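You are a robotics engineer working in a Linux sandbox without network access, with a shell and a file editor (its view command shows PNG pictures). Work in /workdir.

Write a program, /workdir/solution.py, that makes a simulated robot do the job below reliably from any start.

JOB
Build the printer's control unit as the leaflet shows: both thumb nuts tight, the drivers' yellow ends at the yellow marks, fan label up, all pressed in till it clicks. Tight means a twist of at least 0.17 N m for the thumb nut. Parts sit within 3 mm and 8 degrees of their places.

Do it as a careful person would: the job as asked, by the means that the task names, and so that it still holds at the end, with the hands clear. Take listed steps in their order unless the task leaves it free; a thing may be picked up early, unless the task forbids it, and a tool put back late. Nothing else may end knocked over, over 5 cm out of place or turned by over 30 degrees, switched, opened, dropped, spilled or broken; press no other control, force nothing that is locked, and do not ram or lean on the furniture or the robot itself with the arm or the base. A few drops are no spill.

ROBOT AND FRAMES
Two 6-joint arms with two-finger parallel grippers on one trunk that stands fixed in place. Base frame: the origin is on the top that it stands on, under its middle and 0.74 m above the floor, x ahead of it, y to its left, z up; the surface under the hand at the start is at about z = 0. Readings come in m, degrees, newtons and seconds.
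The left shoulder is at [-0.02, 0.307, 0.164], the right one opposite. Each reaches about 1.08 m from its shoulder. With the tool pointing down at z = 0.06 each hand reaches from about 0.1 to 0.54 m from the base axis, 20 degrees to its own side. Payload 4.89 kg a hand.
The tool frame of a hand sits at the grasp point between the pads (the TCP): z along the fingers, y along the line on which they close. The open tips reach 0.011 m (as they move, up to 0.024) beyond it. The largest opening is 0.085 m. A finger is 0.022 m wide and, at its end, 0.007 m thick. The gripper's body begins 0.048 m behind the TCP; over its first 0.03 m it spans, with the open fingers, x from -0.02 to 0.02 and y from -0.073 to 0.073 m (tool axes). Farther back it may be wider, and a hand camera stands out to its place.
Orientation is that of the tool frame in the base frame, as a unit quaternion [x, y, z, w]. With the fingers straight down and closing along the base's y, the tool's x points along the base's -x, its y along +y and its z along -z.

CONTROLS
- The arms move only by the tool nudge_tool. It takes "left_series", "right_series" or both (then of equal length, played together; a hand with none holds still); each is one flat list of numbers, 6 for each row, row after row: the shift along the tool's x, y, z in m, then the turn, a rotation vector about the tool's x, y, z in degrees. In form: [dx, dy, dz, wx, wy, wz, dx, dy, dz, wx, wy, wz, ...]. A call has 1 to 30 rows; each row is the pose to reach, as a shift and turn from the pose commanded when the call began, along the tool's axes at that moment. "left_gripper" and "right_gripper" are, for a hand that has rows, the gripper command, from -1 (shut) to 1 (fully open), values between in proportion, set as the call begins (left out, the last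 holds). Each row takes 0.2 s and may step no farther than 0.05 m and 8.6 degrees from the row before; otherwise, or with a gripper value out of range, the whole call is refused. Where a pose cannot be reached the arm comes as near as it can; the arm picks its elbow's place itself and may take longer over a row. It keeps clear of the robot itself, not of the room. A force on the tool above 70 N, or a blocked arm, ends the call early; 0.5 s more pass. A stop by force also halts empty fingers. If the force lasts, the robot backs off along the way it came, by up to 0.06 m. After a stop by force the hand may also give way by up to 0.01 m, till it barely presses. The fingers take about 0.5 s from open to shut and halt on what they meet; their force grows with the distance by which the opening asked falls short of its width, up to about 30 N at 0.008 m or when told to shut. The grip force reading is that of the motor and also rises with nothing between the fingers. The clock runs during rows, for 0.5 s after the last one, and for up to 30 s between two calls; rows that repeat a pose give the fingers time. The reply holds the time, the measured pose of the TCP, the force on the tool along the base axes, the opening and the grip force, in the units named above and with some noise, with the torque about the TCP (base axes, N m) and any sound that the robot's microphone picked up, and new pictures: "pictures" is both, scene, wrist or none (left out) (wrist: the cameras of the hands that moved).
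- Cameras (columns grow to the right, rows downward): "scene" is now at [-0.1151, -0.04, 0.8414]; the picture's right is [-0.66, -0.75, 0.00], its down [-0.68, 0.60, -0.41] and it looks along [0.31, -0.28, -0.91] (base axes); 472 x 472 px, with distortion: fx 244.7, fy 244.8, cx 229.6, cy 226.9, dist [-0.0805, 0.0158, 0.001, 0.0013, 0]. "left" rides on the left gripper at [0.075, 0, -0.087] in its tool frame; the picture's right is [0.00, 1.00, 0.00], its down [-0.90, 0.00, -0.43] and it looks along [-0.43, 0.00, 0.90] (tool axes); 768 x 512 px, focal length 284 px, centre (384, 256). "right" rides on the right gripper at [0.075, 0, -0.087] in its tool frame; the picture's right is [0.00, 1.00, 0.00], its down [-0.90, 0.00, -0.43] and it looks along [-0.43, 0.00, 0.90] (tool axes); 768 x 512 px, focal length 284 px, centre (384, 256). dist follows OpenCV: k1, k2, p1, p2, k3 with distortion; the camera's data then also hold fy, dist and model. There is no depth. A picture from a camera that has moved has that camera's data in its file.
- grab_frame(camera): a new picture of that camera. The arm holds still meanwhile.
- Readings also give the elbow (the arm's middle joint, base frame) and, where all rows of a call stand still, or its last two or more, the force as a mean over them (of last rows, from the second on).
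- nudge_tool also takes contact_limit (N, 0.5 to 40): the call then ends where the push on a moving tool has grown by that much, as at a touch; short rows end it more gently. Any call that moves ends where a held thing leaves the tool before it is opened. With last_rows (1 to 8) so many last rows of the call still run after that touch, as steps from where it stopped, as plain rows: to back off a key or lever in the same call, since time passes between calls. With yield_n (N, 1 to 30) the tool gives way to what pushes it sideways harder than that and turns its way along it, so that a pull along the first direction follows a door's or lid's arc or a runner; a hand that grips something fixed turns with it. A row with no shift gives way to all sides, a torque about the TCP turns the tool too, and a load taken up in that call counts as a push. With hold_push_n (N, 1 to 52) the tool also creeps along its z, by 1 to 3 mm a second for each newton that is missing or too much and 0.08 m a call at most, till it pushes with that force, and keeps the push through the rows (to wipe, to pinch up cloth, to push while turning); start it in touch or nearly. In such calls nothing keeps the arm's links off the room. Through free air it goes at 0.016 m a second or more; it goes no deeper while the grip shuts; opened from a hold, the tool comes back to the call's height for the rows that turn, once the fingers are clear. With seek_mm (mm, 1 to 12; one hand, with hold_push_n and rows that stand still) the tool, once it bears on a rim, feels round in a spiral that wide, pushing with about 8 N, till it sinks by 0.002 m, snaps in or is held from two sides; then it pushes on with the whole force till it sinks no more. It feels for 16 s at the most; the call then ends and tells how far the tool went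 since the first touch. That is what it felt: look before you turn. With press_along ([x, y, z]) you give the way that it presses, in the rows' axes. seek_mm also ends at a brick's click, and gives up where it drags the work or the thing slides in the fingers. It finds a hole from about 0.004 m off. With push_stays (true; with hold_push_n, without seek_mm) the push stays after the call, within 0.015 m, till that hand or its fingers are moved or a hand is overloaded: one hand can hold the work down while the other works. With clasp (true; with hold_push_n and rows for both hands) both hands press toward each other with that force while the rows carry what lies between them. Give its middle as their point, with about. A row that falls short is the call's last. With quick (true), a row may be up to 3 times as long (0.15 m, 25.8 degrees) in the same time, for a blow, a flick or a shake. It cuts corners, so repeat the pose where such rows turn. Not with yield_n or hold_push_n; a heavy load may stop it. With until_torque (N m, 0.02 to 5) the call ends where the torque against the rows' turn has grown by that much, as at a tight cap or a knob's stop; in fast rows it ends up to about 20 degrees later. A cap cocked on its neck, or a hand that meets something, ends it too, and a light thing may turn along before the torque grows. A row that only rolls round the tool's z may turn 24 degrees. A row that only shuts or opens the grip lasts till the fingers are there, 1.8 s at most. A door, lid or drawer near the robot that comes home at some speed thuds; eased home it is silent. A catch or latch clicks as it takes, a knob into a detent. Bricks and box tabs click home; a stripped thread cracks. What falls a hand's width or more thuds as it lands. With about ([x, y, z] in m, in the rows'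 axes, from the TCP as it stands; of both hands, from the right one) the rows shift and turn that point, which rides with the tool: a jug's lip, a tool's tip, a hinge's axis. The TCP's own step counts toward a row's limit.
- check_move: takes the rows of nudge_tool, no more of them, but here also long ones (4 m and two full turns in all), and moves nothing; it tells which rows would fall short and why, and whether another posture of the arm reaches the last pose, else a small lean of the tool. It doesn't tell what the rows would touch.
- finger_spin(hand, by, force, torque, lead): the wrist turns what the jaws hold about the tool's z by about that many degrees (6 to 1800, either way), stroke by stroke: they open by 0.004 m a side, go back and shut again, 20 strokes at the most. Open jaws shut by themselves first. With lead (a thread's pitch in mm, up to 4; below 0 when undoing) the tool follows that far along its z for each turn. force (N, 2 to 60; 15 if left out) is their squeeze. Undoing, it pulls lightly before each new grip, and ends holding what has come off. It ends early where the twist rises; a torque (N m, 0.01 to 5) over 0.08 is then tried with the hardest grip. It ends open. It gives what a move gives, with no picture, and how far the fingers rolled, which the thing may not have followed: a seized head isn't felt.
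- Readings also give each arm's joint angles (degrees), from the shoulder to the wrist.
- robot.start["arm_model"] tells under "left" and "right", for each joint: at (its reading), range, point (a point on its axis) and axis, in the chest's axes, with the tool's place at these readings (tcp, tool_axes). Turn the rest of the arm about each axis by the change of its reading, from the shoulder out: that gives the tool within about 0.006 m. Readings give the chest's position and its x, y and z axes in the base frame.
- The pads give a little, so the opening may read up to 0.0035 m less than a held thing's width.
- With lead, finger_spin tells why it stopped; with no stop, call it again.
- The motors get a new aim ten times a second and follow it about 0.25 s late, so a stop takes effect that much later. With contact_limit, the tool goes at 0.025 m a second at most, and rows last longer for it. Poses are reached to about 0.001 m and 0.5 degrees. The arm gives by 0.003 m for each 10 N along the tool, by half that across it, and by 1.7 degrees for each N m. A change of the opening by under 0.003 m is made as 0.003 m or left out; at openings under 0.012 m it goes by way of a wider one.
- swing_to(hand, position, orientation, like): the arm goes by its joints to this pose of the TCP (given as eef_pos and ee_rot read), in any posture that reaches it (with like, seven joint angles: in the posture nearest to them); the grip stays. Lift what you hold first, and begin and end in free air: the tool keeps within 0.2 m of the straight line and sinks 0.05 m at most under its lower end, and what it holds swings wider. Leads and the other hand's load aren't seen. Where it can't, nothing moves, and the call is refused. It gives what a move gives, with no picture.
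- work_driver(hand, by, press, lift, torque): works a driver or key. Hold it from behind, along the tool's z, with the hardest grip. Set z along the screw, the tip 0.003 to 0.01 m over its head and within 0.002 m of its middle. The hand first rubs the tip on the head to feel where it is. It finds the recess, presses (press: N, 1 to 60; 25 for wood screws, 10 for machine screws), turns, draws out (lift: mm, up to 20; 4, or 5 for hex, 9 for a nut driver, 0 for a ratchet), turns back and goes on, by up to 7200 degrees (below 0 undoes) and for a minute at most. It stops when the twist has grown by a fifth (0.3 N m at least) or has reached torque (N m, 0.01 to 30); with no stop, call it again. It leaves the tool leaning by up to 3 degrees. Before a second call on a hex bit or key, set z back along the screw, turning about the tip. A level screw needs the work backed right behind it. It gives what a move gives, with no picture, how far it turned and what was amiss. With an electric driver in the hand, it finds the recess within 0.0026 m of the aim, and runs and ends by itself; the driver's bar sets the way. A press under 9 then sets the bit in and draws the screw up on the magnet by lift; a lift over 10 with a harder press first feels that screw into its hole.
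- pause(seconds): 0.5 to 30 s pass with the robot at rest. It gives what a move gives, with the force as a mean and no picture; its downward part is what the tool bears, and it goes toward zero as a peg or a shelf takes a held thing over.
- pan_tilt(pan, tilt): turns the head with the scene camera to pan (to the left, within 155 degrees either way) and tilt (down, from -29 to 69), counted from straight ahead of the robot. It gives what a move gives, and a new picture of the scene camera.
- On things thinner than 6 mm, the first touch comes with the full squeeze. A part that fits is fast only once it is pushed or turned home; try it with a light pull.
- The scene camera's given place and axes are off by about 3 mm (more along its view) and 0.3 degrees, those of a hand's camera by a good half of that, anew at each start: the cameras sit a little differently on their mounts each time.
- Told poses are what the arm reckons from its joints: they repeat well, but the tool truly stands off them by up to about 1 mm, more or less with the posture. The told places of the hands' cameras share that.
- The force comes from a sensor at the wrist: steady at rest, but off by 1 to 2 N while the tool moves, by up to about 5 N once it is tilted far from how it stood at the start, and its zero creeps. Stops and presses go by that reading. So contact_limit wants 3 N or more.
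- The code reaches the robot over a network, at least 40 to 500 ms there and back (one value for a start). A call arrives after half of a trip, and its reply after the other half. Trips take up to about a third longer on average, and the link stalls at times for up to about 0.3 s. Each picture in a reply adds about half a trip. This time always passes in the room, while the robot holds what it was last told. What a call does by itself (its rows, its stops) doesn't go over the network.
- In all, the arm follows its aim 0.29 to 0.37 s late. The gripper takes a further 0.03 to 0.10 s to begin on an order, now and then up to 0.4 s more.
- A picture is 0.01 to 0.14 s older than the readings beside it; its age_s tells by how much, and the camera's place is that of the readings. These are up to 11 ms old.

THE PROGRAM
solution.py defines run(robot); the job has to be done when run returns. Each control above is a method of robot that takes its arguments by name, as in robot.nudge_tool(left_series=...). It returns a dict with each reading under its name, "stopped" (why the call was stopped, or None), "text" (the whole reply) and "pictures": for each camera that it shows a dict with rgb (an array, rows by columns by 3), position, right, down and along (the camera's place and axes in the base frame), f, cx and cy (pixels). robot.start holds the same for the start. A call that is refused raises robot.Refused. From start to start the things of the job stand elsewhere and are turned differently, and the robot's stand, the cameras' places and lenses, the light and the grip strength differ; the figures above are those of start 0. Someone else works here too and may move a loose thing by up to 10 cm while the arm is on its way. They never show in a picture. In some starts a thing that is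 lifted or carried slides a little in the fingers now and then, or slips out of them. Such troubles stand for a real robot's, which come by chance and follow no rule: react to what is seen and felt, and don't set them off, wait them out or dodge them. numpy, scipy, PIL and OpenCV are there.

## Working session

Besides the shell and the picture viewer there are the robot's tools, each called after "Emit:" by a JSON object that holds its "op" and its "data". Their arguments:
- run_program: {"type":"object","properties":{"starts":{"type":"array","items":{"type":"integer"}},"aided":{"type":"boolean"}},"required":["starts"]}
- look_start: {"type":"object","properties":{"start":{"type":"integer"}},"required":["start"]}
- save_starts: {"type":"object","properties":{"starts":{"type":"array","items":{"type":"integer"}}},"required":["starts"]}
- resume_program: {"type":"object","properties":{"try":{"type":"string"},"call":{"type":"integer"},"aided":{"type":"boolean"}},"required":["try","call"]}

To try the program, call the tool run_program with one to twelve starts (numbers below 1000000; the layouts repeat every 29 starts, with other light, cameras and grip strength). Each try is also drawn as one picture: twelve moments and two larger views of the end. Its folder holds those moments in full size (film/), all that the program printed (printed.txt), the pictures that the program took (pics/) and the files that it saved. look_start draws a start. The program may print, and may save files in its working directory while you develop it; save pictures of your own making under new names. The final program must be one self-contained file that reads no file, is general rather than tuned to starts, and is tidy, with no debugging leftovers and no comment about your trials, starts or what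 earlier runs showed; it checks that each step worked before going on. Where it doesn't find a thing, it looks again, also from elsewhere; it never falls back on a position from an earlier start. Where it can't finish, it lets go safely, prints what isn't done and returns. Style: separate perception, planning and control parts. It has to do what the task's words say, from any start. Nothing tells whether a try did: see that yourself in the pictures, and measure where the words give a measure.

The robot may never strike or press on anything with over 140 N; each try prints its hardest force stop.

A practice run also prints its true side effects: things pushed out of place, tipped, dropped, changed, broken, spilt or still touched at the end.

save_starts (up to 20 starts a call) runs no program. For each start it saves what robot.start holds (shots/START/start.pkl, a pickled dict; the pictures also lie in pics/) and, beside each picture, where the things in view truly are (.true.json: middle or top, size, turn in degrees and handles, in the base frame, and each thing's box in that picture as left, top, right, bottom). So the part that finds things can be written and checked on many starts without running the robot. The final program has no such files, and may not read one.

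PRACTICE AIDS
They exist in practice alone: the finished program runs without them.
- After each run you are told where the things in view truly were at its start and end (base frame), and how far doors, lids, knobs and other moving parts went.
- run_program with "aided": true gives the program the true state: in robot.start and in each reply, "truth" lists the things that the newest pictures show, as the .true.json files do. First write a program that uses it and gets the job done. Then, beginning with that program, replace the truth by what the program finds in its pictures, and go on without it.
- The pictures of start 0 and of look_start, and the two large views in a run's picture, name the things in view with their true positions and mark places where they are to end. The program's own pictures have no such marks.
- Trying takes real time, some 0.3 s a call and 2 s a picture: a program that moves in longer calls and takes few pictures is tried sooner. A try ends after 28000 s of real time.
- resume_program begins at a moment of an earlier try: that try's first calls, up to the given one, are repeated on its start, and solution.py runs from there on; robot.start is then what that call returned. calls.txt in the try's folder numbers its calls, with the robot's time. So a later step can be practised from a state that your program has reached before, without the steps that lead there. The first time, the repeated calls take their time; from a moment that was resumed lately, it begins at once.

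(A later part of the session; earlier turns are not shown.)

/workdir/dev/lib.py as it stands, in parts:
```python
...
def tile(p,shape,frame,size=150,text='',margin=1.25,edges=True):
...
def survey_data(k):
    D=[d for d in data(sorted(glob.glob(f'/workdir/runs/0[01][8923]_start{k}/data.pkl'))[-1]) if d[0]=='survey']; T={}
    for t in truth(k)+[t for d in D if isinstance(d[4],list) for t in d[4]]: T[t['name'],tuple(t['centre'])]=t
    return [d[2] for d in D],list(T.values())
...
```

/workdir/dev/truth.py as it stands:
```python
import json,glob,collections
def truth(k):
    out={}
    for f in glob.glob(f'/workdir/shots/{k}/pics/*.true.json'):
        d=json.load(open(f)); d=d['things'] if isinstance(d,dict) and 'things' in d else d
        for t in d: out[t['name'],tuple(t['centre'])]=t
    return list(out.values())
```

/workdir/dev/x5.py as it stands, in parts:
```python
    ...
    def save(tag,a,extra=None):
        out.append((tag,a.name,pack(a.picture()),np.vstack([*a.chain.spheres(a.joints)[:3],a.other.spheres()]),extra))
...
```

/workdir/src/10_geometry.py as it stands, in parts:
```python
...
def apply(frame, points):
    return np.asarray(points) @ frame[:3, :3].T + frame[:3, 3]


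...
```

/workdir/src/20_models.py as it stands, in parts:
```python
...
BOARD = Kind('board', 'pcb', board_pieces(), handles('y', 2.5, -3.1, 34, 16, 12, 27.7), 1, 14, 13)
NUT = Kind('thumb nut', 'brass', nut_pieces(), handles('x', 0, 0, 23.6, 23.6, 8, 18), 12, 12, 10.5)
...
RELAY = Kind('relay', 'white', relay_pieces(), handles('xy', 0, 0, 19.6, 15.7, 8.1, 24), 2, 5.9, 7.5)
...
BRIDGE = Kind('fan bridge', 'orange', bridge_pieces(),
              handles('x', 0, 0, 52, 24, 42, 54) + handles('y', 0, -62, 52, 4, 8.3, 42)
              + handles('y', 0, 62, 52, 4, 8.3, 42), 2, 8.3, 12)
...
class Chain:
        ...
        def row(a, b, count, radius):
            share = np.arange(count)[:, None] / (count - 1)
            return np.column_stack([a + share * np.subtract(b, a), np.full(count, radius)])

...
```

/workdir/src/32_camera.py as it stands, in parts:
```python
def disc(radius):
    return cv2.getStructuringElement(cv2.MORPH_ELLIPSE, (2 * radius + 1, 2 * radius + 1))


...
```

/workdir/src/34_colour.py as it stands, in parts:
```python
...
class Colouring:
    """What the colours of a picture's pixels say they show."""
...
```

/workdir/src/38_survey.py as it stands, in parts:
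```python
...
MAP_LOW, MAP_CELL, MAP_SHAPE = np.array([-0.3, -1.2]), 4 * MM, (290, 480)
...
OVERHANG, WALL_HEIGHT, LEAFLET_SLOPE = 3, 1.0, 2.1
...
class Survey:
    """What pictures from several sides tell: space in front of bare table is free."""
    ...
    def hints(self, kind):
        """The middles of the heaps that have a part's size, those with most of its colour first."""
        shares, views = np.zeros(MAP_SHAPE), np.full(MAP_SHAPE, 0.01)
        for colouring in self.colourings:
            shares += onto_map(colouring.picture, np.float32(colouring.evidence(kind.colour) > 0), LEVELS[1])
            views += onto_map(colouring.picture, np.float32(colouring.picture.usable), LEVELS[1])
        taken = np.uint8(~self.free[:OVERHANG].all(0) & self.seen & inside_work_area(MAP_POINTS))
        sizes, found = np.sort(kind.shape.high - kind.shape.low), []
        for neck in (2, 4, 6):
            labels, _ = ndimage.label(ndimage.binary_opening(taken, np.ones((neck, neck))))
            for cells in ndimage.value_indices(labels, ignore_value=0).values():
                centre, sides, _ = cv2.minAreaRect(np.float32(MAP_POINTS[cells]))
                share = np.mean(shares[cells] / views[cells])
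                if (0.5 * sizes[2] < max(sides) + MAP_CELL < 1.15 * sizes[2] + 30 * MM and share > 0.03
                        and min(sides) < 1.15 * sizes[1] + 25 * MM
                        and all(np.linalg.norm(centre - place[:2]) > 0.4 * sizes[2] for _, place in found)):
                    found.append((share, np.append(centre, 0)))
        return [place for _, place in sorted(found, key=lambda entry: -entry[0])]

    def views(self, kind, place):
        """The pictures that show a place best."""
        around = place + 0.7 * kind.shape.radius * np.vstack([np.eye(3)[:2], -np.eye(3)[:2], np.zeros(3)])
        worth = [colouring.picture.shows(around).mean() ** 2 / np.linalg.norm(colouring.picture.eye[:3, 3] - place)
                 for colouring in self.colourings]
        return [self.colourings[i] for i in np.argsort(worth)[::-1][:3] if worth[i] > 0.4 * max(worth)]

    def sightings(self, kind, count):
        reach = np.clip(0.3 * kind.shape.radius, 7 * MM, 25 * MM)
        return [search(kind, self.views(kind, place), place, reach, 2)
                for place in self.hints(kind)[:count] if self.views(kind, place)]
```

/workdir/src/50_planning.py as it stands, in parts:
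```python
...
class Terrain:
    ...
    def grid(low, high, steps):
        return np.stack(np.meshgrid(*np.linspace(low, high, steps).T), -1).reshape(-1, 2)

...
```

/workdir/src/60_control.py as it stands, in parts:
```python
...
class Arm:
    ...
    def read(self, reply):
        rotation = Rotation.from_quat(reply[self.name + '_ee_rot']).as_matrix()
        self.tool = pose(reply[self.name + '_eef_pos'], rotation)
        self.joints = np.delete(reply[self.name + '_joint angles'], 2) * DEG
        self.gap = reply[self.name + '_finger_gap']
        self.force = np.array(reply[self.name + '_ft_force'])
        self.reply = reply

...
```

```bash
cat /tmp/a.txt /tmp/b.txt | cut -c1-330
```

```text
0 9 True ['board', 'fan bridge'] 33s 73s driver 4/5 F2.1([ 0.39 -0.73]) T2.1 T2.0 T1.8 T1.5 F1.4(blade fuse)  ; fan 0/1 F2.3([ 0.44 -0.41]) 
1 9 True ['board', 'fan bridge'] 25s 62s driver 1/5 F1.9([ 0.31 -0.43]) F1.9([ 0.19 -0.4 ]) F1.8([ 0.09 -0.31]) F1.7([ 0.14 -0.32]) F1.2(blade fuse) 
2 8 True ['fan bridge'] 25s 68s fan 0/1 F2.4([ 0.5  -0.61]) 
3 9 True ['board', 'fan bridge'] 24s 65s thumb nut 2/2 F1.8([0.12 0.46]) T1.7  ; driver 2/5 F2.0([ 0.23 -0.34]) T1.9 F1.6([ 0.2  -0.43]) F1.4([ 0.19 -0.34]) F1.2(blade fuse)  ; terminal block 2/3 F2.1([ 0.29 -0.34]) T2.1 T2.1  ; red fuse 0/1 F2.3([0.35 0.14]) 
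4 9 True ['board', 'fan bridge'] 27s 69s fan 0/1 F2.4([ 0.42 -0.51]) 
5 9 True ['board', 'fan bridge'] 20s 59s 
6 9 True ['board', 'fan bridge'] 36s 75s thumb nut 2/2 F1.7([ 0.6  -0.84]) T1.6  ; red fuse 0/1 F2.2([ 0.28 -0.25])  ; fan 0/1 F2.5([ 0.45 -0.45]) 
7 9 True ['board', 'fan bridge'] 19s 57s driver 4/5 F1.6([ 0.16 -0.29]) F1.4([ 0.13 -0.06])  ; blue fuse 0/1 F2.2([ 0.13 -0.06]) F1.6(stepper driver) F1.5(stepper driver) F1.2(stepper driver) F1.2([ 0.16 -0.3 ]) F1.2(stepper driver) 
8 9 True ['board', 'fan bridge'] 20s 56s fan 0/1 F2.4([ 0.46 -0.22]) 
9 9 True ['board'] 35s 70s fan bridge 0/1 F1.6([ 0.53 -0.72]) F1.4([ 0.2  -1.01])  ; fan 0/1 F2.3([ 0.46 -0.49]) F1.1([ 0.06 -0.49]) 
10 8 True ['fan bridge'] 21s 59s relay 1/1 F1.6([0.43 0.05]) T1.6  ; fan 0/1 F2.1([ 0.49 -0.57]) 
11 9 True ['board', 'fan bridge'] 19s 57s 
12 9 True ['board', 'fan bridge'] 33s 72s 
13 9 True ['board', 'fan bridge'] 13s 40s fan 0/1 F2.4([ 0.5  -0.18]) 
14 9 True ['board', 'fan bridge'] 18s 40s 
15 9 True ['board', 'fan bridge'] 21s 63s 
16 9 True ['board', 'fan bridge'] 27s 66s relay 0/1 F2.0([-0.   -0.68]) F2.0([-0.   -0.72]) F2.0([-0.   -0.67]) F1.9([-0.   -0.72]) F1.8([-0.   -0.74]) F1.8([-0.   -0.77]) F1.6([ 0.71 -0.99]) F1.6(pin cap) F1.4([ 0.13 -0.48]) 
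17 9 True ['board', 'fan bridge'] 19s 59s 
18 9 True ['board', 'fan bridge'] 20s 61s 
19 9 True ['board'] 29s 72s thumb nut 2/2 F1.9([ 0.7  -0.82]) F1.9([ 0.7  -0.82]) F1.8([ 0.7  -0.97]) F1.8([ 0.7  -0.85]) F1.8([ 0.7  -0.89]) T1.7  ; driver 5/5 F1.6(blade fuse) T1.5  ; fan bridge 0/1 F1.5(fan bridge) 
20 9 True ['board', 'fan bridge'] 21s 63s 
21 9 True ['board', 'fan bridge'] 22s 64s 
22 9 True ['board', 'fan bridge'] 24s 68s 
23 9 True ['board', 'fan bridge'] 28s 71s 
24 9 True ['board', 'fan bridge'] 18s 55s 
25 9 True ['fan bridge'] 22s 62s relay 0/1 F2.2(relay) F1.7([0.43 0.11]) F1.7([0.43 0.05]) F1.7([ 0.43 -0.01]) F1.5(radio module) 
26 9 True ['board', 'fan bridge'] 35s 77s thumb nut 1/2 F1.8([ 0.51 -0.84]) F1.8([ 0.3  -0.84]) F1.8([ 0.41 -0.84]) F1.8([ 0.25 -0.84]) F1.7([ 0.08 -0.32]) F1.7([ 0.55 -0.84]) F1.7([ 0.47 -0.84]) F1.7([ 0.34 -0.84]) F1.7([ 0.33 -0.84]) 
27 9 True ['board'] 25s 58s thumb nut 2/2 F1.6([ 0.7  -0.87]) T1.6 
28 9 True ['board', 'fan bridge'] 17s 42s 
```

```bash
cd /workdir; python - <<'E'
def sub(path,a,b,n=1):
    s=open(path).read(); assert a in s,(path,a); open(path,'w').write(s.replace(a,b,n))
s='src/38_survey.py'
sub(s,'''        """The middles of the heaps that have a part's size, those with most of its colour first."""''','''        """The middles of the heaps that have a part's size; those first that have most of its
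        colour and stand free."""''')
sub(s,"""                    found.append((share, np.append(centre, 0)))""","""                    heap = np.zeros(MAP_SHAPE, np.uint8)
                    heap[cells] = 1
                    ring = cv2.dilate(heap, disc(4)) > cv2.dilate(heap, disc(2))
                    found.append((share * np.mean(self.free[:OVERHANG, ring]) ** 4, np.append(centre, 0)))""")
E
cat > dev/t45.py <<'E'
exec(open('/workdir/dev/lib.py').read())
ims=[]
for k,kinds in ((16,[RELAY]),(19,[NUT,BRIDGE]),(26,[NUT]),(25,[RELAY,BOARD]),(9,[BRIDGE]),(2,[BOARD])):
    P,T=survey_data(k); S=Survey([Colouring(p) for p in P])
    for kind in kinds:
        ss=S.sightings(kind,5); row=[]
        for s in ss:
            c=apply(s.frame,kind.shape.centre)
            row.append(tile(S.views(kind,c*(1,1,0))[0].picture,kind.shape,s.frame,150,f'{k} {s.likeness:.2f} {s.agreement:.2f} {s.bareness:.2f}',1.8 if not kind.is_large else 1.2))
        ims+=(row+[np.zeros((150,150,3),np.uint8)]*5)[:5]
vw.save('a',vw.grid(ims,10))
E
OMP_NUM_THREADS=1 python dev/t45.py
```

```text
(no output)
```

View /workdir/v/a.png

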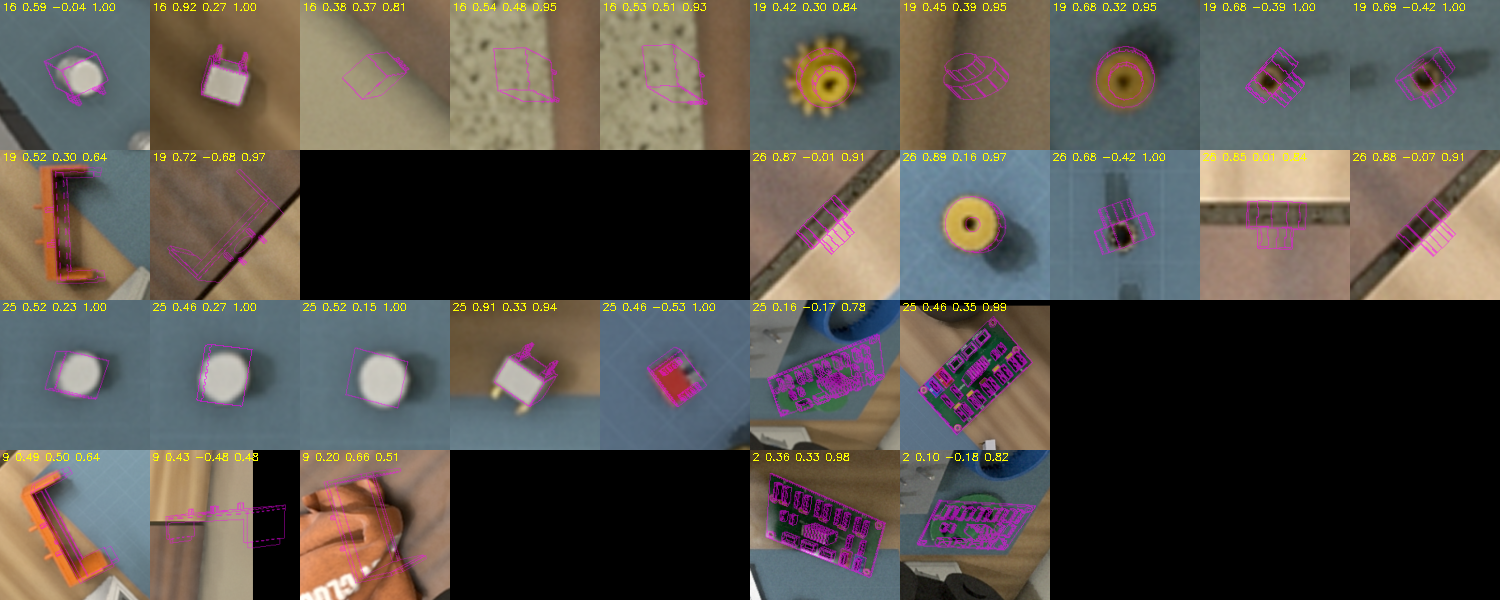

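```bash
cd /workdir && wc -l src/*.py dev/*.py dev/*.sh && cat dev/build.sh dev/guard.py dev/dbg.py && cat src/10_geometry.py src/20_models.py
```

```text
   137 src/10_geometry.py
   354 src/20_models.py
   233 src/30_fit.py
    25 src/32_camera.py
   165 src/34_colour.py
   126 src/38_survey.py
    81 src/40_scene.py
   328 src/50_planning.py
   139 src/60_control.py
   142 src/70_skills.py
    96 dev/base.py
    40 dev/dbg.py
    22 dev/guard.py
    17 dev/kin_test.py
    36 dev/lib.py
    86 dev/models0.py
    63 dev/off.py
    12 dev/t1.py
    10 dev/t10.py
    40 dev/t11.py
     3 dev/t12.py
    12 dev/t13.py
    13 dev/t14.py
     7 dev/t15.py
    10 dev/t16.py
    22 dev/t2.py
     4 dev/t20.py
    14 dev/t21.py
    38 dev/t22.py
    12 dev/t23.py
     7 dev/t23b.py
     9 dev/t24.py
    23 dev/t25.py
    22 dev/t26.py
    11 dev/t27.py
    10 dev/t28.py
     7 dev/t29.py
    31 dev/t3.py
    21 dev/t30.py
     6 dev/t31.py
    10 dev/t32.py
    14 dev/t33.py
    16 dev/t34.py
    24 dev/t35.py
    18 dev/t36.py
    19 dev/t37.py
     7 dev/t38.py
    16 dev/t4.py
    12 dev/t40.py
    22 dev/t41.py
     9 dev/t42.py
     3 dev/t43.py
    15 dev/t44.py
    11 dev/t45.py
    30 dev/t5.py
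    14 dev/t6.py
    26 dev/t7.py
     7 dev/t8.py
    15 dev/t9.py
     7 dev/tiles.py
     7 dev/truth.py
     1 dev/truthtab.py
    24 dev/vw.py
    20 dev/x1.py
    31 dev/x2.py
    26 dev/x3.py
    61 dev/x4.py
    33 dev/x5.py
    44 dev/x6.py
    64 dev/x7.py
    10 dev/x8.py
     5 dev/build.sh
     2 dev/lg.sh
  3057 total
#!/bin/bash
# usage: build.sh [dev script]
cd /workdir
if [ -z "$1" ]; then cat src/*.py > solution.py; else cat src/*.py dev/guard.py dev/dbg.py "$1" > solution.py; fi
python -c "import ast;ast.parse(open('/workdir/solution.py').read())"; wc -l solution.py


import time, pickle, sys, traceback
class Guard:
    def __init__(s,r,calls,wall):
        s.r=r; s.left=calls; s.t0=time.time(); s.wall=wall; s.start=r.start; s.Refused=r.Refused; s.n=0; s.truth=r.start.get('truth'); s.clock=0
        s.f=open('calls.log','w')
    def __getattr__(s,n):
        def f(**k):
            s.left-=1; s.n+=1
            if s.left<0 or time.time()-s.t0>s.wall: raise SystemError('guard')
            t=time.time(); o=getattr(s.r,n)(**k); s.clock=o.get('clock',s.clock)
            if o.get('truth'): s.truth=o['truth']
            kk={a:(f'{len(b)//6} rows '+str(np.round(b[-6:],4).tolist()) if a.endswith('series') else b) for a,b in k.items()}
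            s.f.write(f'#{s.n} {n} {kk} wall {time.time()-t:.1f} total {time.time()-s.t0:.0f}\n'+'\n'.join('    '+l for l in o['text'].split('\n') if 'joint' not in l and 'elbow' not in l and 'chest' not in l and 'head pan' not in l)+'\n'); s.f.flush()
            return o
        return f
LOG=open('log.txt','w')
def log(*a):
    print(*a,file=LOG); LOG.flush()
np.set_printoptions(precision=4,suppress=True,linewidth=170)
def pack(p): return ((p.rgb*255+.5).astype(np.uint8),p.eye,p.focal,p.centre,p.usable)
# development wrappers: tiles of fits and a log of what was decided
TILES=[]
def _u8(x): return (np.clip(x,0,1)*255).astype(np.uint8)
def tile(p,shape,frame,size=200,text='',margin=1.4):
    l,t,r,b=p.window(shape,frame,2,clip=False); h=min(int(max(r-l,b-t)*margin/2)+2,384); cu,cv=np.clip(((l+r)//2,(t+b)//2),0,(768,512))
    w=(cu-h,cv-h,cu+h,cv+h); f=max(1,int(np.ceil(size/(2*h))))
    M=np.array([[f,0,-w[0]*f+(f-1)/2],[0,f,-w[1]*f+(f-1)/2]],float)
    im=cv2.warpAffine(_u8(p.rgb**0.7),M,(2*h*f,2*h*f),flags=cv2.INTER_CUBIC)
    sh,_=p.draw(shape,frame,w,f); e=(sh!=np.roll(sh,1,0))|(sh!=np.roll(sh,1,1))
    im[e]=(im[e]*0.5+np.array([255,0,255])*0.5).astype(np.uint8)
    im=cv2.resize(im,(size,size),interpolation=cv2.INTER_AREA)
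    cv2.putText(im,text,(2,11),0,0.38,(255,255,0),1); return im
def keep(name,im):
    TILES.append(1); cv2.imwrite(f'T{G.n:04d}_{len(TILES):03d}_{name}.jpg',im[...,::-1],[cv2.IMWRITE_JPEG_QUALITY,93])
def rel(a,b):
    d=inverse(a)@b; return f'{np.round(d[:3,3]*1e3,1)} {np.round(Rotation.from_matrix(d[:3,:3]).as_rotvec(degrees=True),1)}'
def note(*a): log(f'[{G.n} {G.clock:.0f}s]',*a)
_search=search
def search(kind,colourings,place,reach,count=4):
    s=_search(kind,colourings,place,reach,count)
    if count!=2:
        t=f'{kind.name[:6]} L{s.likeness:.2f} A{s.agreement:.2f} B{s.bareness:.2f}'
        note('search',t,np.round(apply(s.frame,kind.shape.centre),4),np.round(s.frame[2,:3],2),round(yaw_of(s.frame)/DEG))
        keep('see',tile(colourings[-1].picture,kind.shape,s.frame,200,f'{G.n} '+t))
    return s
_fih=fit_in_hand
def fit_in_hand(kind,picture,tool,guess,*a):
    f,l=_fih(kind,picture,tool,guess,*a); note('inhand',kind.name,round(l,2),rel(np.eye(4),pose(f[:3,3]-guess[:3,3],f[:3,:3]@guess[:3,:3].T)))
    keep('hand',tile(picture,kind.shape,tool@f,200,f'{G.n} {l:.2f}')); return f,l
_ru=Scene.refit_unit
def refit_unit(self,picture):
    before=self.unit.frame; t=time.time(); ok=_ru(self,picture)
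    l=Overlay(picture,self.unit.kind.marks,self.unit.frame).likeness()
    note('unit',ok,round(l,2),rel(before@BOARD_ON_CHASSIS,self.unit.frame@BOARD_ON_CHASSIS),'z',round(self.unit.frame[2,3]*1e3,1),f'{time.time()-t:.1f}s')
    keep('unit',tile(picture,self.unit.kind.marks,self.unit.frame,600,f'{G.n} {l:.2f}',1.0)); return ok
Scene.refit_unit=refit_unit
def guard(robot,calls,wall):
    global G
    G=Guard(robot,calls,wall); return G
def truths(name): return [(t['centre'],t.get('turn'),{k:v for k,v in t.items() if k not in('name','centre','size','box','turn','handles')}) for t in G.truth if name in t['name']]
import functools
import itertools
from collections import namedtuple

import cv2
import numpy as np
from scipy import ndimage
from scipy.spatial.transform import Rotation

MM = 1e-3
DEG = np.pi / 180
UP = np.array([0.0, 0.0, 1.0])


# =============================================================================
# Geometry: poses are 4 x 4 matrices, lengths are metres, angles radians
# =============================================================================

def unit(v):
    return np.asarray(v, float) / np.linalg.norm(v)


def pose(position=(0, 0, 0), rotation=None):
    out = np.eye(4)
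    out[:3, 3] = position
    if rotation is not None:
        out[:3, :3] = rotation
    return out


def turn(axis, angle):
    """Rotation about the x (0), y (1) or z (2) axis."""
    out, i, j = np.eye(3), (axis + 1) % 3, (axis + 2) % 3
    out[i, i] = out[j, j] = np.cos(angle)
    out[j, i] = np.sin(angle)
    out[i, j] = -out[j, i]
    return out


def flat_pose(x, y, z, yaw):
    return pose((x, y, z), turn(2, yaw))


def yaw_of(frame):
    return np.arctan2(frame[1, 0], frame[0, 0])


def wrap(angle):
    return (angle + np.pi) % (2 * np.pi) - np.pi


def inverse(frame):
    return pose(-frame[:3, :3].T @ frame[:3, 3], frame[:3, :3].T)


def apply(frame, points):
    return np.asarray(points) @ frame[:3, :3].T + frame[:3, 3]


def shifted(frame, offset):
    return pose(frame[:3, 3] + offset, frame[:3, :3])


def axes_from(z, y):
    z = unit(z)
    y = unit(y - z * np.dot(y, z))
    return np.column_stack([np.cross(y, z), y, z])


def angle_between(a, b):
    return np.arccos(np.clip((np.trace(a[:3, :3].T @ b[:3, :3]) - 1) / 2, -1, 1))


def distance(a, b):
    return np.linalg.norm(a[:3, 3] - b[:3, 3])


def twisted(frame, twist, centre):
    """The frame shifted by twist[:3] and turned by twist[3:] about a point."""
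    rotation = Rotation.from_rotvec(twist[3:]).as_matrix()
    return pose(centre - rotation @ centre + twist[:3], rotation) @ frame


Piece = namedtuple('Piece', 'material outline z0 z1')


def block(material, x, y, width, depth, z0, z1):
    """An upright box; all measures in mm."""
    corners = np.array([(-1, -1), (1, -1), (1, 1), (-1, 1)]) * (width / 2, depth / 2)
    return [Piece(material, (corners + (x, y)) * MM, z0 * MM, z1 * MM)]


def rod(material, x, y, radius, z0, z1, sides=12):
    """An upright round or hexagonal rod; all measures in mm."""
    angles = np.arange(sides) * 2 * np.pi / sides
    corners = radius * np.column_stack([np.cos(angles), np.sin(angles)])
    return [Piece(material, (corners + (x, y)) * MM, z0 * MM, z1 * MM)]


def socket(material, x, y, width, depth, z0, z1, wall):
    """Four walls round an opening; all measures in mm."""
    pieces = block(material + ' floor', x, y, width - 2 * wall, depth - 2 * wall, z0, z0 + 0.3)
    for side in (-1, 1):
        pieces += block(material, x + side * (width - wall) / 2, y, wall, depth, z0, z1)
        pieces += block(material, x, y + side * (depth - wall) / 2, width - 2 * wall, wall, z0, z1)
    return pieces


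class Shape:
    """Upright prisms. Faces of one material that look the same way share a shade."""

    def __init__(self, pieces):
        self.pieces = pieces
        vertices, normals, self.faces, self.shade_of, shades = [], [], [], [], {}
        for piece in pieces:
            n, first = len(piece.outline), len(vertices)
            vertices += [(x, y, z) for z in (piece.z0, piece.z1) for x, y in piece.outline]
            faces = [(range(n, 2 * n), UP)]
            if piece.z1 - piece.z0 > 0.35 * MM:
                faces.append((range(n), -UP))
                for i in range(n):
                    j = (i + 1) % n
                    dx, dy = piece.outline[j] - piece.outline[i]
                    faces.append(((i, j, n + j, n + i), unit((dy, -dx, 0))))
            for corners, normal in faces:
                key = piece.material, tuple(np.round(normal * 2.2).astype(int))
                self.shade_of.append(shades.setdefault(key, len(shades) + 1))
                self.faces.append(first + np.array(corners))
                normals.append(normal)
        self.vertices, self.normals = np.array(vertices), np.array(normals)
        self.anchors = self.vertices[[face[0] for face in self.faces]]
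        self.materials = np.array(['open'] + [material.split()[0] for material, _ in shades])
        self.low, self.high = self.vertices.min(0), self.vertices.max(0)
        self.centre = (self.low + self.high) / 2
        self.radius = np.linalg.norm(self.high - self.low) / 2
        volumes = [cv2.contourArea(np.float32(p.outline / MM)) * (p.z1 - p.z0) for p in pieces]
        self.mass_centre = np.average([(*p.outline.mean(0), (p.z0 + p.z1) / 2) for p in pieces], 0, volumes)


# =============================================================================
# The kit: shapes (mm, origin under the middle), handles and places
# =============================================================================

def placed(pieces, frame):
    """The pieces shifted and turned about z by a frame."""
    return [Piece(piece.material, piece.outline @ frame[:2, :2].T + frame[:2, 3],
                  piece.z0 + frame[2, 3], piece.z1 + frame[2, 3]) for piece in pieces]


def pin_headers(spacing, count, top):
    pieces = []
    for x in (-spacing / 2, spacing / 2):
        pieces += block('black', x, 0, 2.5, 2.54 * count, 5.9, top)
        for i in range(count):
            pieces += block('brass', x, (i - (count - 1) / 2) * 2.54, 1, 1, 0, 5.9)
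    return pieces


def driver_pieces():
    return (pin_headers(12.7, 8, 8) + block('purple', 0, 0, 15.2, 20.7, 8, 9.6)
            + block('navy', 0, 2.5, 12, 12, 9.6, 23.6) + block('yellow', 0, -7.15, 9.7, 5.3, 9.6, 14.6))


def relay_pieces():
    return pin_headers(14, 4, 8.1) + block('white', 0, 0, 19.6, 15.7, 8.1, 24)


def radio_pieces():
    return (pin_headers(21, 8, 8.3) + block('black pcb', 0, 0, 24, 22, 8.3, 10)
            + block('steel', 0, 0, 16.6, 16.4, 10, 19.4) + rod('brass nut', 0, 0, 3, 19.4, 23, 6)
            + rod('black antenna', 0, 0, 4.4, 23, 37.5))


def terminal_pieces():
    pieces = block('green', 0, 0, 18.6, 12.6, 7, 20.8) + block('green plug', 0, 0, 15.2, 8.5, 0, 7)
    for x in (-4.5, 4.5):
        pieces += rod('black', x, 0, 2, 20.8, 20.9, 8)
        pieces += block('copper', x, -4.6, 4.2, 1.6, 20.8, 21.6) + block('copper', x, 4.6, 4.2, 1.6, 20.8, 21.6)
    return pieces


def fuse_pieces(colour):
    return (block(colour, 0, 0, 5, 18.8, 6.8, 19)
            + block('steel', 0, -4.7, 0.8, 5.3, 0, 6.8) + block('steel', 0, 4.7, 0.8, 5.3, 0, 6.8))


def nut_pieces():
    return (rod('brass', 0, 0, 11.8, 8, 18, 24) + rod('brass collar', 0, 0, 7, 0, 8)
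            + rod('black', 0, 0, 3, 18, 18.1))


def fan_pieces():
    pieces = (block('black', 0, 0, 50, 50, 0, 15) + rod('black well', 0, 0, 23.1, 15, 15.05, 24)
              + block('black', 0, 0, 46, 2.6, 15, 15.1) + block('black', 0, 0, 2.6, 46, 15, 15.1)
              + rod('white', 0, 0, 10.4, 15, 15.2, 24))
    for x, y in itertools.product((-20, 20), repeat=2):
        pieces += rod('black hole', x, y, 3, 15, 15.05)
    return pieces


def bridge_pieces():
    pieces = block('orange', 0, 0, 52, 128, 50, 54) + rod('open', 0, 0, 14, 54, 54.05, 16)
    for side in (-1, 1):
        pieces += block('orange', 0, side * 62, 52, 4, 8.3, 50) + block('orange', 0, side * 62, 39, 4, 0, 8.3)
        pieces += block('orange', side * 24.5, 0, 3, 120, 42, 50)
    for x, y in itertools.product((-20, 20), repeat=2):
        pieces += rod('orange peg', x, y, 2.6, 54, 64, 8)
    return pieces


DRIVER_XS, TERMINAL_XS = (-64, -34.5, -5, 24.5, 54), (-46, -17, 12)
STUDS, POSTS = ((-78, -43), (78, 43)), ((-78, 16), (78, -43))
BOARD_TOP, SOCKET_TOP = 2, 10.2
BOARD_ON_CHASSIS = pose(np.array([-50, 0, 13.3]) * MM)


def board_pieces():
    def slots(x, y, spacing, length):
        return sum((socket('black', x + side * spacing / 2, y, 5, length, BOARD_TOP, SOCKET_TOP, 0.9)
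                    for side in (-1, 1)), [])

    pieces = block('pcb', 0, 0, 170, 100, 0, BOARD_TOP) + slots(-52, -2, 14, 13.7) + slots(52, -2, 21, 23.2)
    for x, y in STUDS + POSTS:
        pieces += rod('brass', x, y, 5.55, BOARD_TOP, 2.05, 16) + rod('open', x, y, 2.7, BOARD_TOP, 2.1)
    for x in DRIVER_XS:
        pieces += slots(x, 31, 12.7, 23.3) + block('yellow', x, 15.6, 12, 4.8, BOARD_TOP, 2.05)
    for x in TERMINAL_XS:
        pieces += socket('green', x, -36, 20, 14, BOARD_TOP, SOCKET_TOP, 1.5)
    for colour, x in (('red', 39), ('blue', 62)):
        pieces += block(colour, x, -34, 17, 29, BOARD_TOP, 2.05)
        pieces += socket('black', x, -34, 6, 19.7, BOARD_TOP, SOCKET_TOP, 0.9)
    pieces += block('steel', 2.5, -3.1, 34, 16, BOARD_TOP, 5)
    for fin in range(8):
        pieces += block('steel', 2.5 + (fin - 3.5) * 4.6, -3.1, 1.8, 16, 5, 27.7)
    return pieces


def fixture_pieces():
    """The studs, posts, bridge sockets and printed outline, in the frame of the seated board."""
    pieces = []
    for x, y in STUDS + POSTS:
        pieces += rod('brass', x, y, 4.8, -9, 0) + rod('steel', x, y, 2.3, 0, 13 if (x, y) in STUDS else 6, 8)
    for side in (-1, 1):
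        pieces += socket('orange', 0, side * 62.5, 47, 10.2, -9, 1, 1.5)
        pieces += block('steel line', 0, side * 49.7, 166, 0.8, -9, -8.95)
        pieces += block('steel line', side * 84.8, 0, 0.8, 96, -9, -8.95)
    return pieces


def chassis_pieces():
    return (block('steel', 0, 0, 304, 144.6, 0, 4) + placed(fixture_pieces(), BOARD_ON_CHASSIS)
            + block('steel supply', 107.2, 7.7, 70.5, 112.2, 4, 40) + block('white', 107.7, -20.5, 60.6, 43.2, 40, 40.05)
            + block('black', 107.5, -53, 58, 10, 4, 17))


def resting_poses(shape, lying):
    """The ways in which a shape can lie on a table, with its centre of mass over the origin.

    They are upright, the given turns (axis, degrees) and whatever else its outline allows.
    """
    turns = [(0, 0)] + [(axis, angle * DEG) for axis, angle in lying]
    for axis in (0, 1):
        plane = [1 - axis, 2]
        hull = cv2.convexHull(np.float32(shape.vertices[:, plane] / MM))[:, 0] * MM
        for a, b in zip(hull, np.roll(hull, -1, 0)):
            along, up = unit(b - a), np.zeros(3)
            foot = np.dot(shape.mass_centre[plane] - a, along)
            up[plane] = unit(shape.mass_centre[plane] - a - foot * along)
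            if 2 * MM < foot < np.linalg.norm(b - a) - 2 * MM:
                turns.append((axis, np.arctan2(up[1] - up[0], up[2])))
    for axis, angle in turns:
        rotation = turn(axis, angle)
        x, y, _ = rotation @ shape.mass_centre
        yield pose((-x, -y, -np.min(shape.vertices @ rotation[2])), rotation)


def stands_firmly(shape, rest):
    """Whether a shape that rests like this would come back from a lean of 12 degrees."""
    points, height = apply(rest, shape.vertices), apply(rest, shape.mass_centre)[2]
    feet = cv2.convexHull(np.float32(points[points[:, 2] < 2 * MM, :2] / MM))
    return cv2.pointPolygonTest(feet, (0, 0), True) * MM > height * np.tan(12 * DEG)


Handle = namedtuple('Handle', 'axis low high')


def handles(axes, x, y, width, depth, z0, z1):
    """A box (mm) that the fingers may pinch along each of the named axes."""
    low, high = np.array([x - width / 2, y - depth / 2, z0]), np.array([x + width / 2, y + depth / 2, z1])
    return [Handle('xy'.index(axis), low * MM, high * MM) for axis in axes]


class Kind:
    """A kind of part. It looks the same in `symmetry` turns about its z. When it goes into its
    place it sinks by `travel`, and the fingers have to stay `floor` above its foot (both mm)."""

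    def __init__(self, name, colour, pieces, grips=(), symmetry=1, travel=0, floor=0, lying=(), marks=None):
        self.name, self.colour, self.shape, self.handles = name, colour, Shape(pieces), grips
        self.marks, self.is_large = Shape(marks) if marks else self.shape, self.shape.radius > 50 * MM
        self.travel, self.floor = travel * MM, floor * MM
        self.twins = [flat_pose(0, 0, 0, 2 * np.pi * i / symmetry) for i in range(symmetry)]
        self.rests = []
        for rest in resting_poses(self.shape, lying):
            if all((rest @ twin)[2, :3] @ other[2, :3] < 0.95 for twin in self.twins for other in self.rests):
                self.rests.append(rest)
        if self.shape.radius > 90 * MM:
            del self.rests[1:]
        self.firm_rests = [rest for rest in self.rests if stands_firmly(self.shape, rest)]


BOARD = Kind('board', 'pcb', board_pieces(), handles('y', 2.5, -3.1, 34, 16, 12, 27.7), 1, 14, 13)
NUT = Kind('thumb nut', 'brass', nut_pieces(), handles('x', 0, 0, 23.6, 23.6, 8, 18), 12, 12, 10.5)
DRIVER = Kind('driver', 'navy', driver_pieces(),
              handles('x', 0, 2.5, 12, 12, 9.6, 23.6) + handles('y', 0, 0, 15.2, 20.7, 5.9, 9.6), 1, 5.9, 7.5)
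RADIO = Kind('radio', 'black', radio_pieces(), handles('xy', 0, 0, 16.6, 16.4, 10, 19.4) + handles('x', 0, 0, 24, 21, 5.9, 10),
             2, 5.9, 7.5, [(0, 100)])
RELAY = Kind('relay', 'white', relay_pieces(), handles('xy', 0, 0, 19.6, 15.7, 8.1, 24), 2, 5.9, 7.5)
TERMINAL = Kind('terminal block', 'green', terminal_pieces(), handles('xy', 0, 0, 18.6, 12.6, 7, 20.8), 2, 7, 8.5)
RED_FUSE, BLUE_FUSE = (Kind(colour + ' fuse', colour, fuse_pieces(colour), handles('xy', 0, 0, 5, 18.8, 6.8, 19), 2, 6.8, 2)
                       for colour in ('red', 'blue'))
BRIDGE = Kind('fan bridge', 'orange', bridge_pieces(),
              handles('x', 0, 0, 52, 24, 42, 54) + handles('y', 0, -62, 52, 4, 8.3, 42)
              + handles('y', 0, 62, 52, 4, 8.3, 42), 2, 8.3, 12)
FAN = Kind('fan', 'black', fan_pieces(), handles('xy', 0, 0, 50, 50, 0, 15), 4, 10, 2.5)


class Step:
    """A part and its place in the frame of the seated board (mm)."""

    def __init__(self, kind, x, y, z):
        self.kind, self.seat = kind, pose(np.array([x, y, z]) * MM)


LEAFLET = ([Step(BOARD, 0, 0, 0)] + [Step(NUT, x, y, BOARD_TOP) for x, y in STUDS]
           + [Step(DRIVER, x, 31, SOCKET_TOP - 5.9) for x in DRIVER_XS]
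           + [Step(RADIO, 52, -2, SOCKET_TOP - 5.9), Step(RELAY, -52, -2, SOCKET_TOP - 5.9)]
           + [Step(TERMINAL, x, -36, SOCKET_TOP - 7) for x in TERMINAL_XS]
           + [Step(RED_FUSE, 39, -34, SOCKET_TOP - 6.8), Step(BLUE_FUSE, 62, -34, SOCKET_TOP - 6.8)]
           + [Step(BRIDGE, 0, 0, -7.3), Step(FAN, 0, 0, 46.7)])
KIT = [step.kind for step in LEAFLET]


def unit_kind(steps):
    """The chassis with the parts of these steps on it."""
    parts = [piece for step in steps for piece in placed(step.kind.shape.pieces, step.seat)
             if step.kind is BOARD or piece.z1 > (SOCKET_TOP + 0.1) * MM]
    marks = [piece for piece in fixture_pieces() if not (parts and piece.material == 'steel line')] + parts
    return Kind('chassis', 'steel', chassis_pieces() + placed(parts, BOARD_ON_CHASSIS),
                marks=placed(marks, BOARD_ON_CHASSIS))


# =============================================================================
# The robot: gripper geometry and arm kinematics
# =============================================================================

PAD_WIDTH, PAD_LENGTH, PAD_THICKNESS, PAD_CORNER, FULL_GAP = 22 * MM, 37.5 * MM, 6.5 * MM, 3.5 * MM, 85 * MM
SIDEWAYS = pose(rotation=np.array([[0, 0, 1], [1, 0, 0], [0, 1, 0]]))
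FACE_ON = pose(rotation=np.array([[0, 1, 0], [0, 0, 1], [1, 0, 0]]))


def fingertip_reach(gap):
    """How far the fingertips stand beyond the TCP at this opening."""
    return np.sqrt(0.0575 ** 2 - (0.037 - (FULL_GAP - gap) / 2) ** 2) - 0.033


def pad_outline(tip):
    """The face of a pad as (z, x) corners in the tool frame."""
    half, c = PAD_WIDTH / 2, PAD_CORNER
    side = [(tip - PAD_LENGTH, half), (tip - c, half), (tip - 0.3 * c, half - 0.3 * c), (tip, half - c)]
    return np.array([(z, -x) for z, x in side] + side[::-1])


def pads_shape(gap):
    """Both pads, to be drawn at tool @ FACE_ON."""
    outline, pieces = pad_outline(fingertip_reach(gap)), []
    for side in (-1, 1):
        for material, depths in (('pad', (0, 1.3 * MM)), ('finger', (1.3 * MM, PAD_THICKNESS))):
            pieces.append(Piece(f'{material} {side}', outline, *sorted(side * (gap / 2 + np.array(depths)))))
    return Shape(pieces)


def linkage_shape(gap):
    """The palm and the links that carry the pads, to be drawn at tool @ SIDEWAYS."""
    inner, tip = gap / 2 / MM, fingertip_reach(gap) / MM
    knuckle = 68 if inner < 30 else 72
    outlines = [(8, [(inner + 6, tip - 5), (inner + 11, tip - 9), (inner + 14, tip - 22), (inner + 14, tip - 40),
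                     (inner + 6, tip - 40)]),
                (14, [(inner, tip - 37), (inner + 11, tip - 36), (inner + 27, tip - 43), (inner + 27, tip - 56),
                      (inner, tip - 50)]),
                (14, [(inner + 20, tip - 44), (inner + 33, tip - 47), (knuckle, -68), (knuckle - 2, -96), (42, -96)]),
                (20, [(inner + 5, tip - 41), (inner + 17, tip - 44), (20, -86), (5, -82), (inner + 2, tip - 50)]),
                (20, [(0, -48), (25, -50), (42, -80), (0, -96)])]
    return Shape([Piece('link', cv2.convexHull(np.float32(outline) * np.float32((side, 1)))[:, 0] * MM,
                        -half * MM, half * MM) for half, outline in outlines for side in (-1, 1)])


def edge_points(shape, spacing):
    """Points along all edges of a shape."""
    points = []
    for piece in shape.pieces:
        rim = np.vstack([np.linspace(a, b, int(np.linalg.norm(b - a) / spacing) + 1, endpoint=False)
                         for a, b in zip(piece.outline, np.roll(piece.outline, -1, 0))])
        for z in np.linspace(piece.z0, piece.z1, int((piece.z1 - piece.z0) / spacing) + 2):
            corners = rim if z in (piece.z0, piece.z1) else piece.outline
            points.append(np.column_stack([corners, np.full(len(corners), z)]))
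    return np.vstack(points)


def housing_points():
    """The gripper's housing, the camera on its stalk and the box opposite, in the tool frame."""
    pieces = block('box', -44, 0, 28, 28, -121, -87) + block('stalk', 55, 0, 36, 10, -125, -108)
    for z in range(-105, -280, -25):
        pieces += rod('housing', 0, 0, 38, z - 12, z, 20)
    camera = apply(pose((0.08, 0, -0.101), turn(1, -25 * DEG)),
                   edge_points(Shape(block('camera', 0, 0, 24, 24, -12, 12)), 9 * MM))
    return np.vstack([edge_points(Shape(pieces), 13 * MM), camera])


@functools.cache
def gripper_points(gap_mm):
    """Points on the pads, and points on the rest of the gripper, in the tool frame."""
    pads = apply(FACE_ON, edge_points(pads_shape(gap_mm * MM), 2.5 * MM))
    links = apply(SIDEWAYS, edge_points(linkage_shape(gap_mm * MM), 10 * MM))
    return pads, np.vstack([links, housing_points()])


class Chain:
    """The kinematics of one arm, with its elbow up and its wrist not flipped."""
    UPPER, FORE, DROP, OFFSET, TOOL = 0.425, 0.392, 0.1, 0.134, 0.242

    def __init__(self, name, start):
        model = start['arm_model'][name]
        self.side = 1 if name == 'right' else -1
        self.shoulder = np.add(start['chest position'], model['point'][0])
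        self.limits = np.delete(model['range'], 2, 0) * DEG
        self.flange = np.array([[-1, 0, 0], [0, 0, self.side], [0, self.side, 0]])

    def _joints_in_plane(self, q):
        """The elbow, the forearm's end and the wrist centre as (outward, sideways, up)."""
        pitch = q[1] + q[2] - q[3]
        elbow = self.UPPER * np.array([np.sin(q[1]), 0, np.cos(q[1])])
        end = elbow + self.FORE * np.array([np.sin(q[1] + q[2]), 0, np.cos(q[1] + q[2])])
        return elbow, end, end + (self.DROP * np.cos(pitch), self.side * self.OFFSET, -self.DROP * np.sin(pitch))

    def tool(self, q):
        plane = turn(2, self.side * q[0])
        rotation = plane @ turn(1, q[1] + q[2] - q[3]) @ turn(0, -self.side * q[4]) @ turn(1, q[5]) @ self.flange
        wrist = self.shoulder + plane @ self._joints_in_plane(q)[2]
        return pose(wrist + self.TOOL * rotation[:, 2], rotation)

    def solve(self, frame, margin=0.0):
        """The joint angles for a pose of the tool, or None."""
        wrist = frame[:3, 3] - self.TOOL * frame[:3, 2] - self.shoulder
        outward_squared = wrist[0] ** 2 + wrist[1] ** 2 - self.OFFSET ** 2
        if outward_squared < 0.07 ** 2:
            return None
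        outward = np.sqrt(outward_squared)
        heading = wrap(np.arctan2(wrist[1], wrist[0]) - np.arctan2(self.side * self.OFFSET, outward))
        local = turn(2, -heading) @ frame[:3, :3]
        bend, pitch = np.arccos(np.clip(self.side * local[1, 2], -1, 1)), np.arctan2(-local[0, 2], -local[2, 2])
        x, z = outward - self.DROP * np.cos(pitch), wrist[2] + self.DROP * np.sin(pitch)
        cosine = (x * x + z * z - self.UPPER ** 2 - self.FORE ** 2) / (2 * self.UPPER * self.FORE)
        if not -0.93 < cosine < 0.95 or not 15 * DEG < bend < 165 * DEG:
            return None
        elbow = np.arccos(cosine)
        lift = np.arctan2(x, z) - np.arctan2(self.FORE * np.sin(elbow), self.UPPER + self.FORE * cosine)
        roll = (turn(1, pitch) @ turn(0, -self.side * bend)).T @ local @ self.flange.T
        q = np.array([self.side * heading, lift, elbow, (lift + elbow - pitch + np.pi / 2) % (2 * np.pi) - np.pi / 2,
                      bend, np.arctan2(roll[0, 2], roll[0, 0])])
        return q if np.all(q > self.limits[:, 0] + margin) and np.all(q < self.limits[:, 1] - margin) else None

    def spheres(self, q):
        """Rows of (x, y, z, radius) round the base and upper arm, the forearm, the wrist and the hand."""
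        def row(a, b, count, radius):
            share = np.arange(count)[:, None] / (count - 1)
            return np.column_stack([a + share * np.subtract(b, a), np.full(count, radius)])

        def moved(frame, *rows):
            rows = np.vstack(rows)
            return np.column_stack([apply(frame, rows[:, :3]), rows[:, 3]])

        elbow, end, wrist = self._joints_in_plane(q)
        plane, aside = pose(self.shoulder, turn(2, self.side * q[0])), np.array([0, self.side * self.OFFSET, 0])
        return (moved(plane, row((0, 0, -0.16), (0, 0, 0), 5, 0.078), row(0.4 * aside, 1.15 * aside, 3, 0.072),
                      row(aside, elbow + aside, 10, 0.072)),
                moved(plane, row(elbow, end, 10, 0.06)),
                moved(plane, row(end, end + aside, 4, 0.058), row(end + aside, wrist, 3, 0.05)),
                moved(self.tool(q), row((0, 0, -0.27), (0, 0, -0.11), 5, 0.045),
                      [(0.08, 0, -0.1, 0.048), (-0.045, 0, -0.1, 0.036)],
                      row((0, -0.062, -0.085), (0, -0.046, 0), 3, 0.034),
                      row((0, 0.062, -0.085), (0, 0.046, 0), 3, 0.034)))
```

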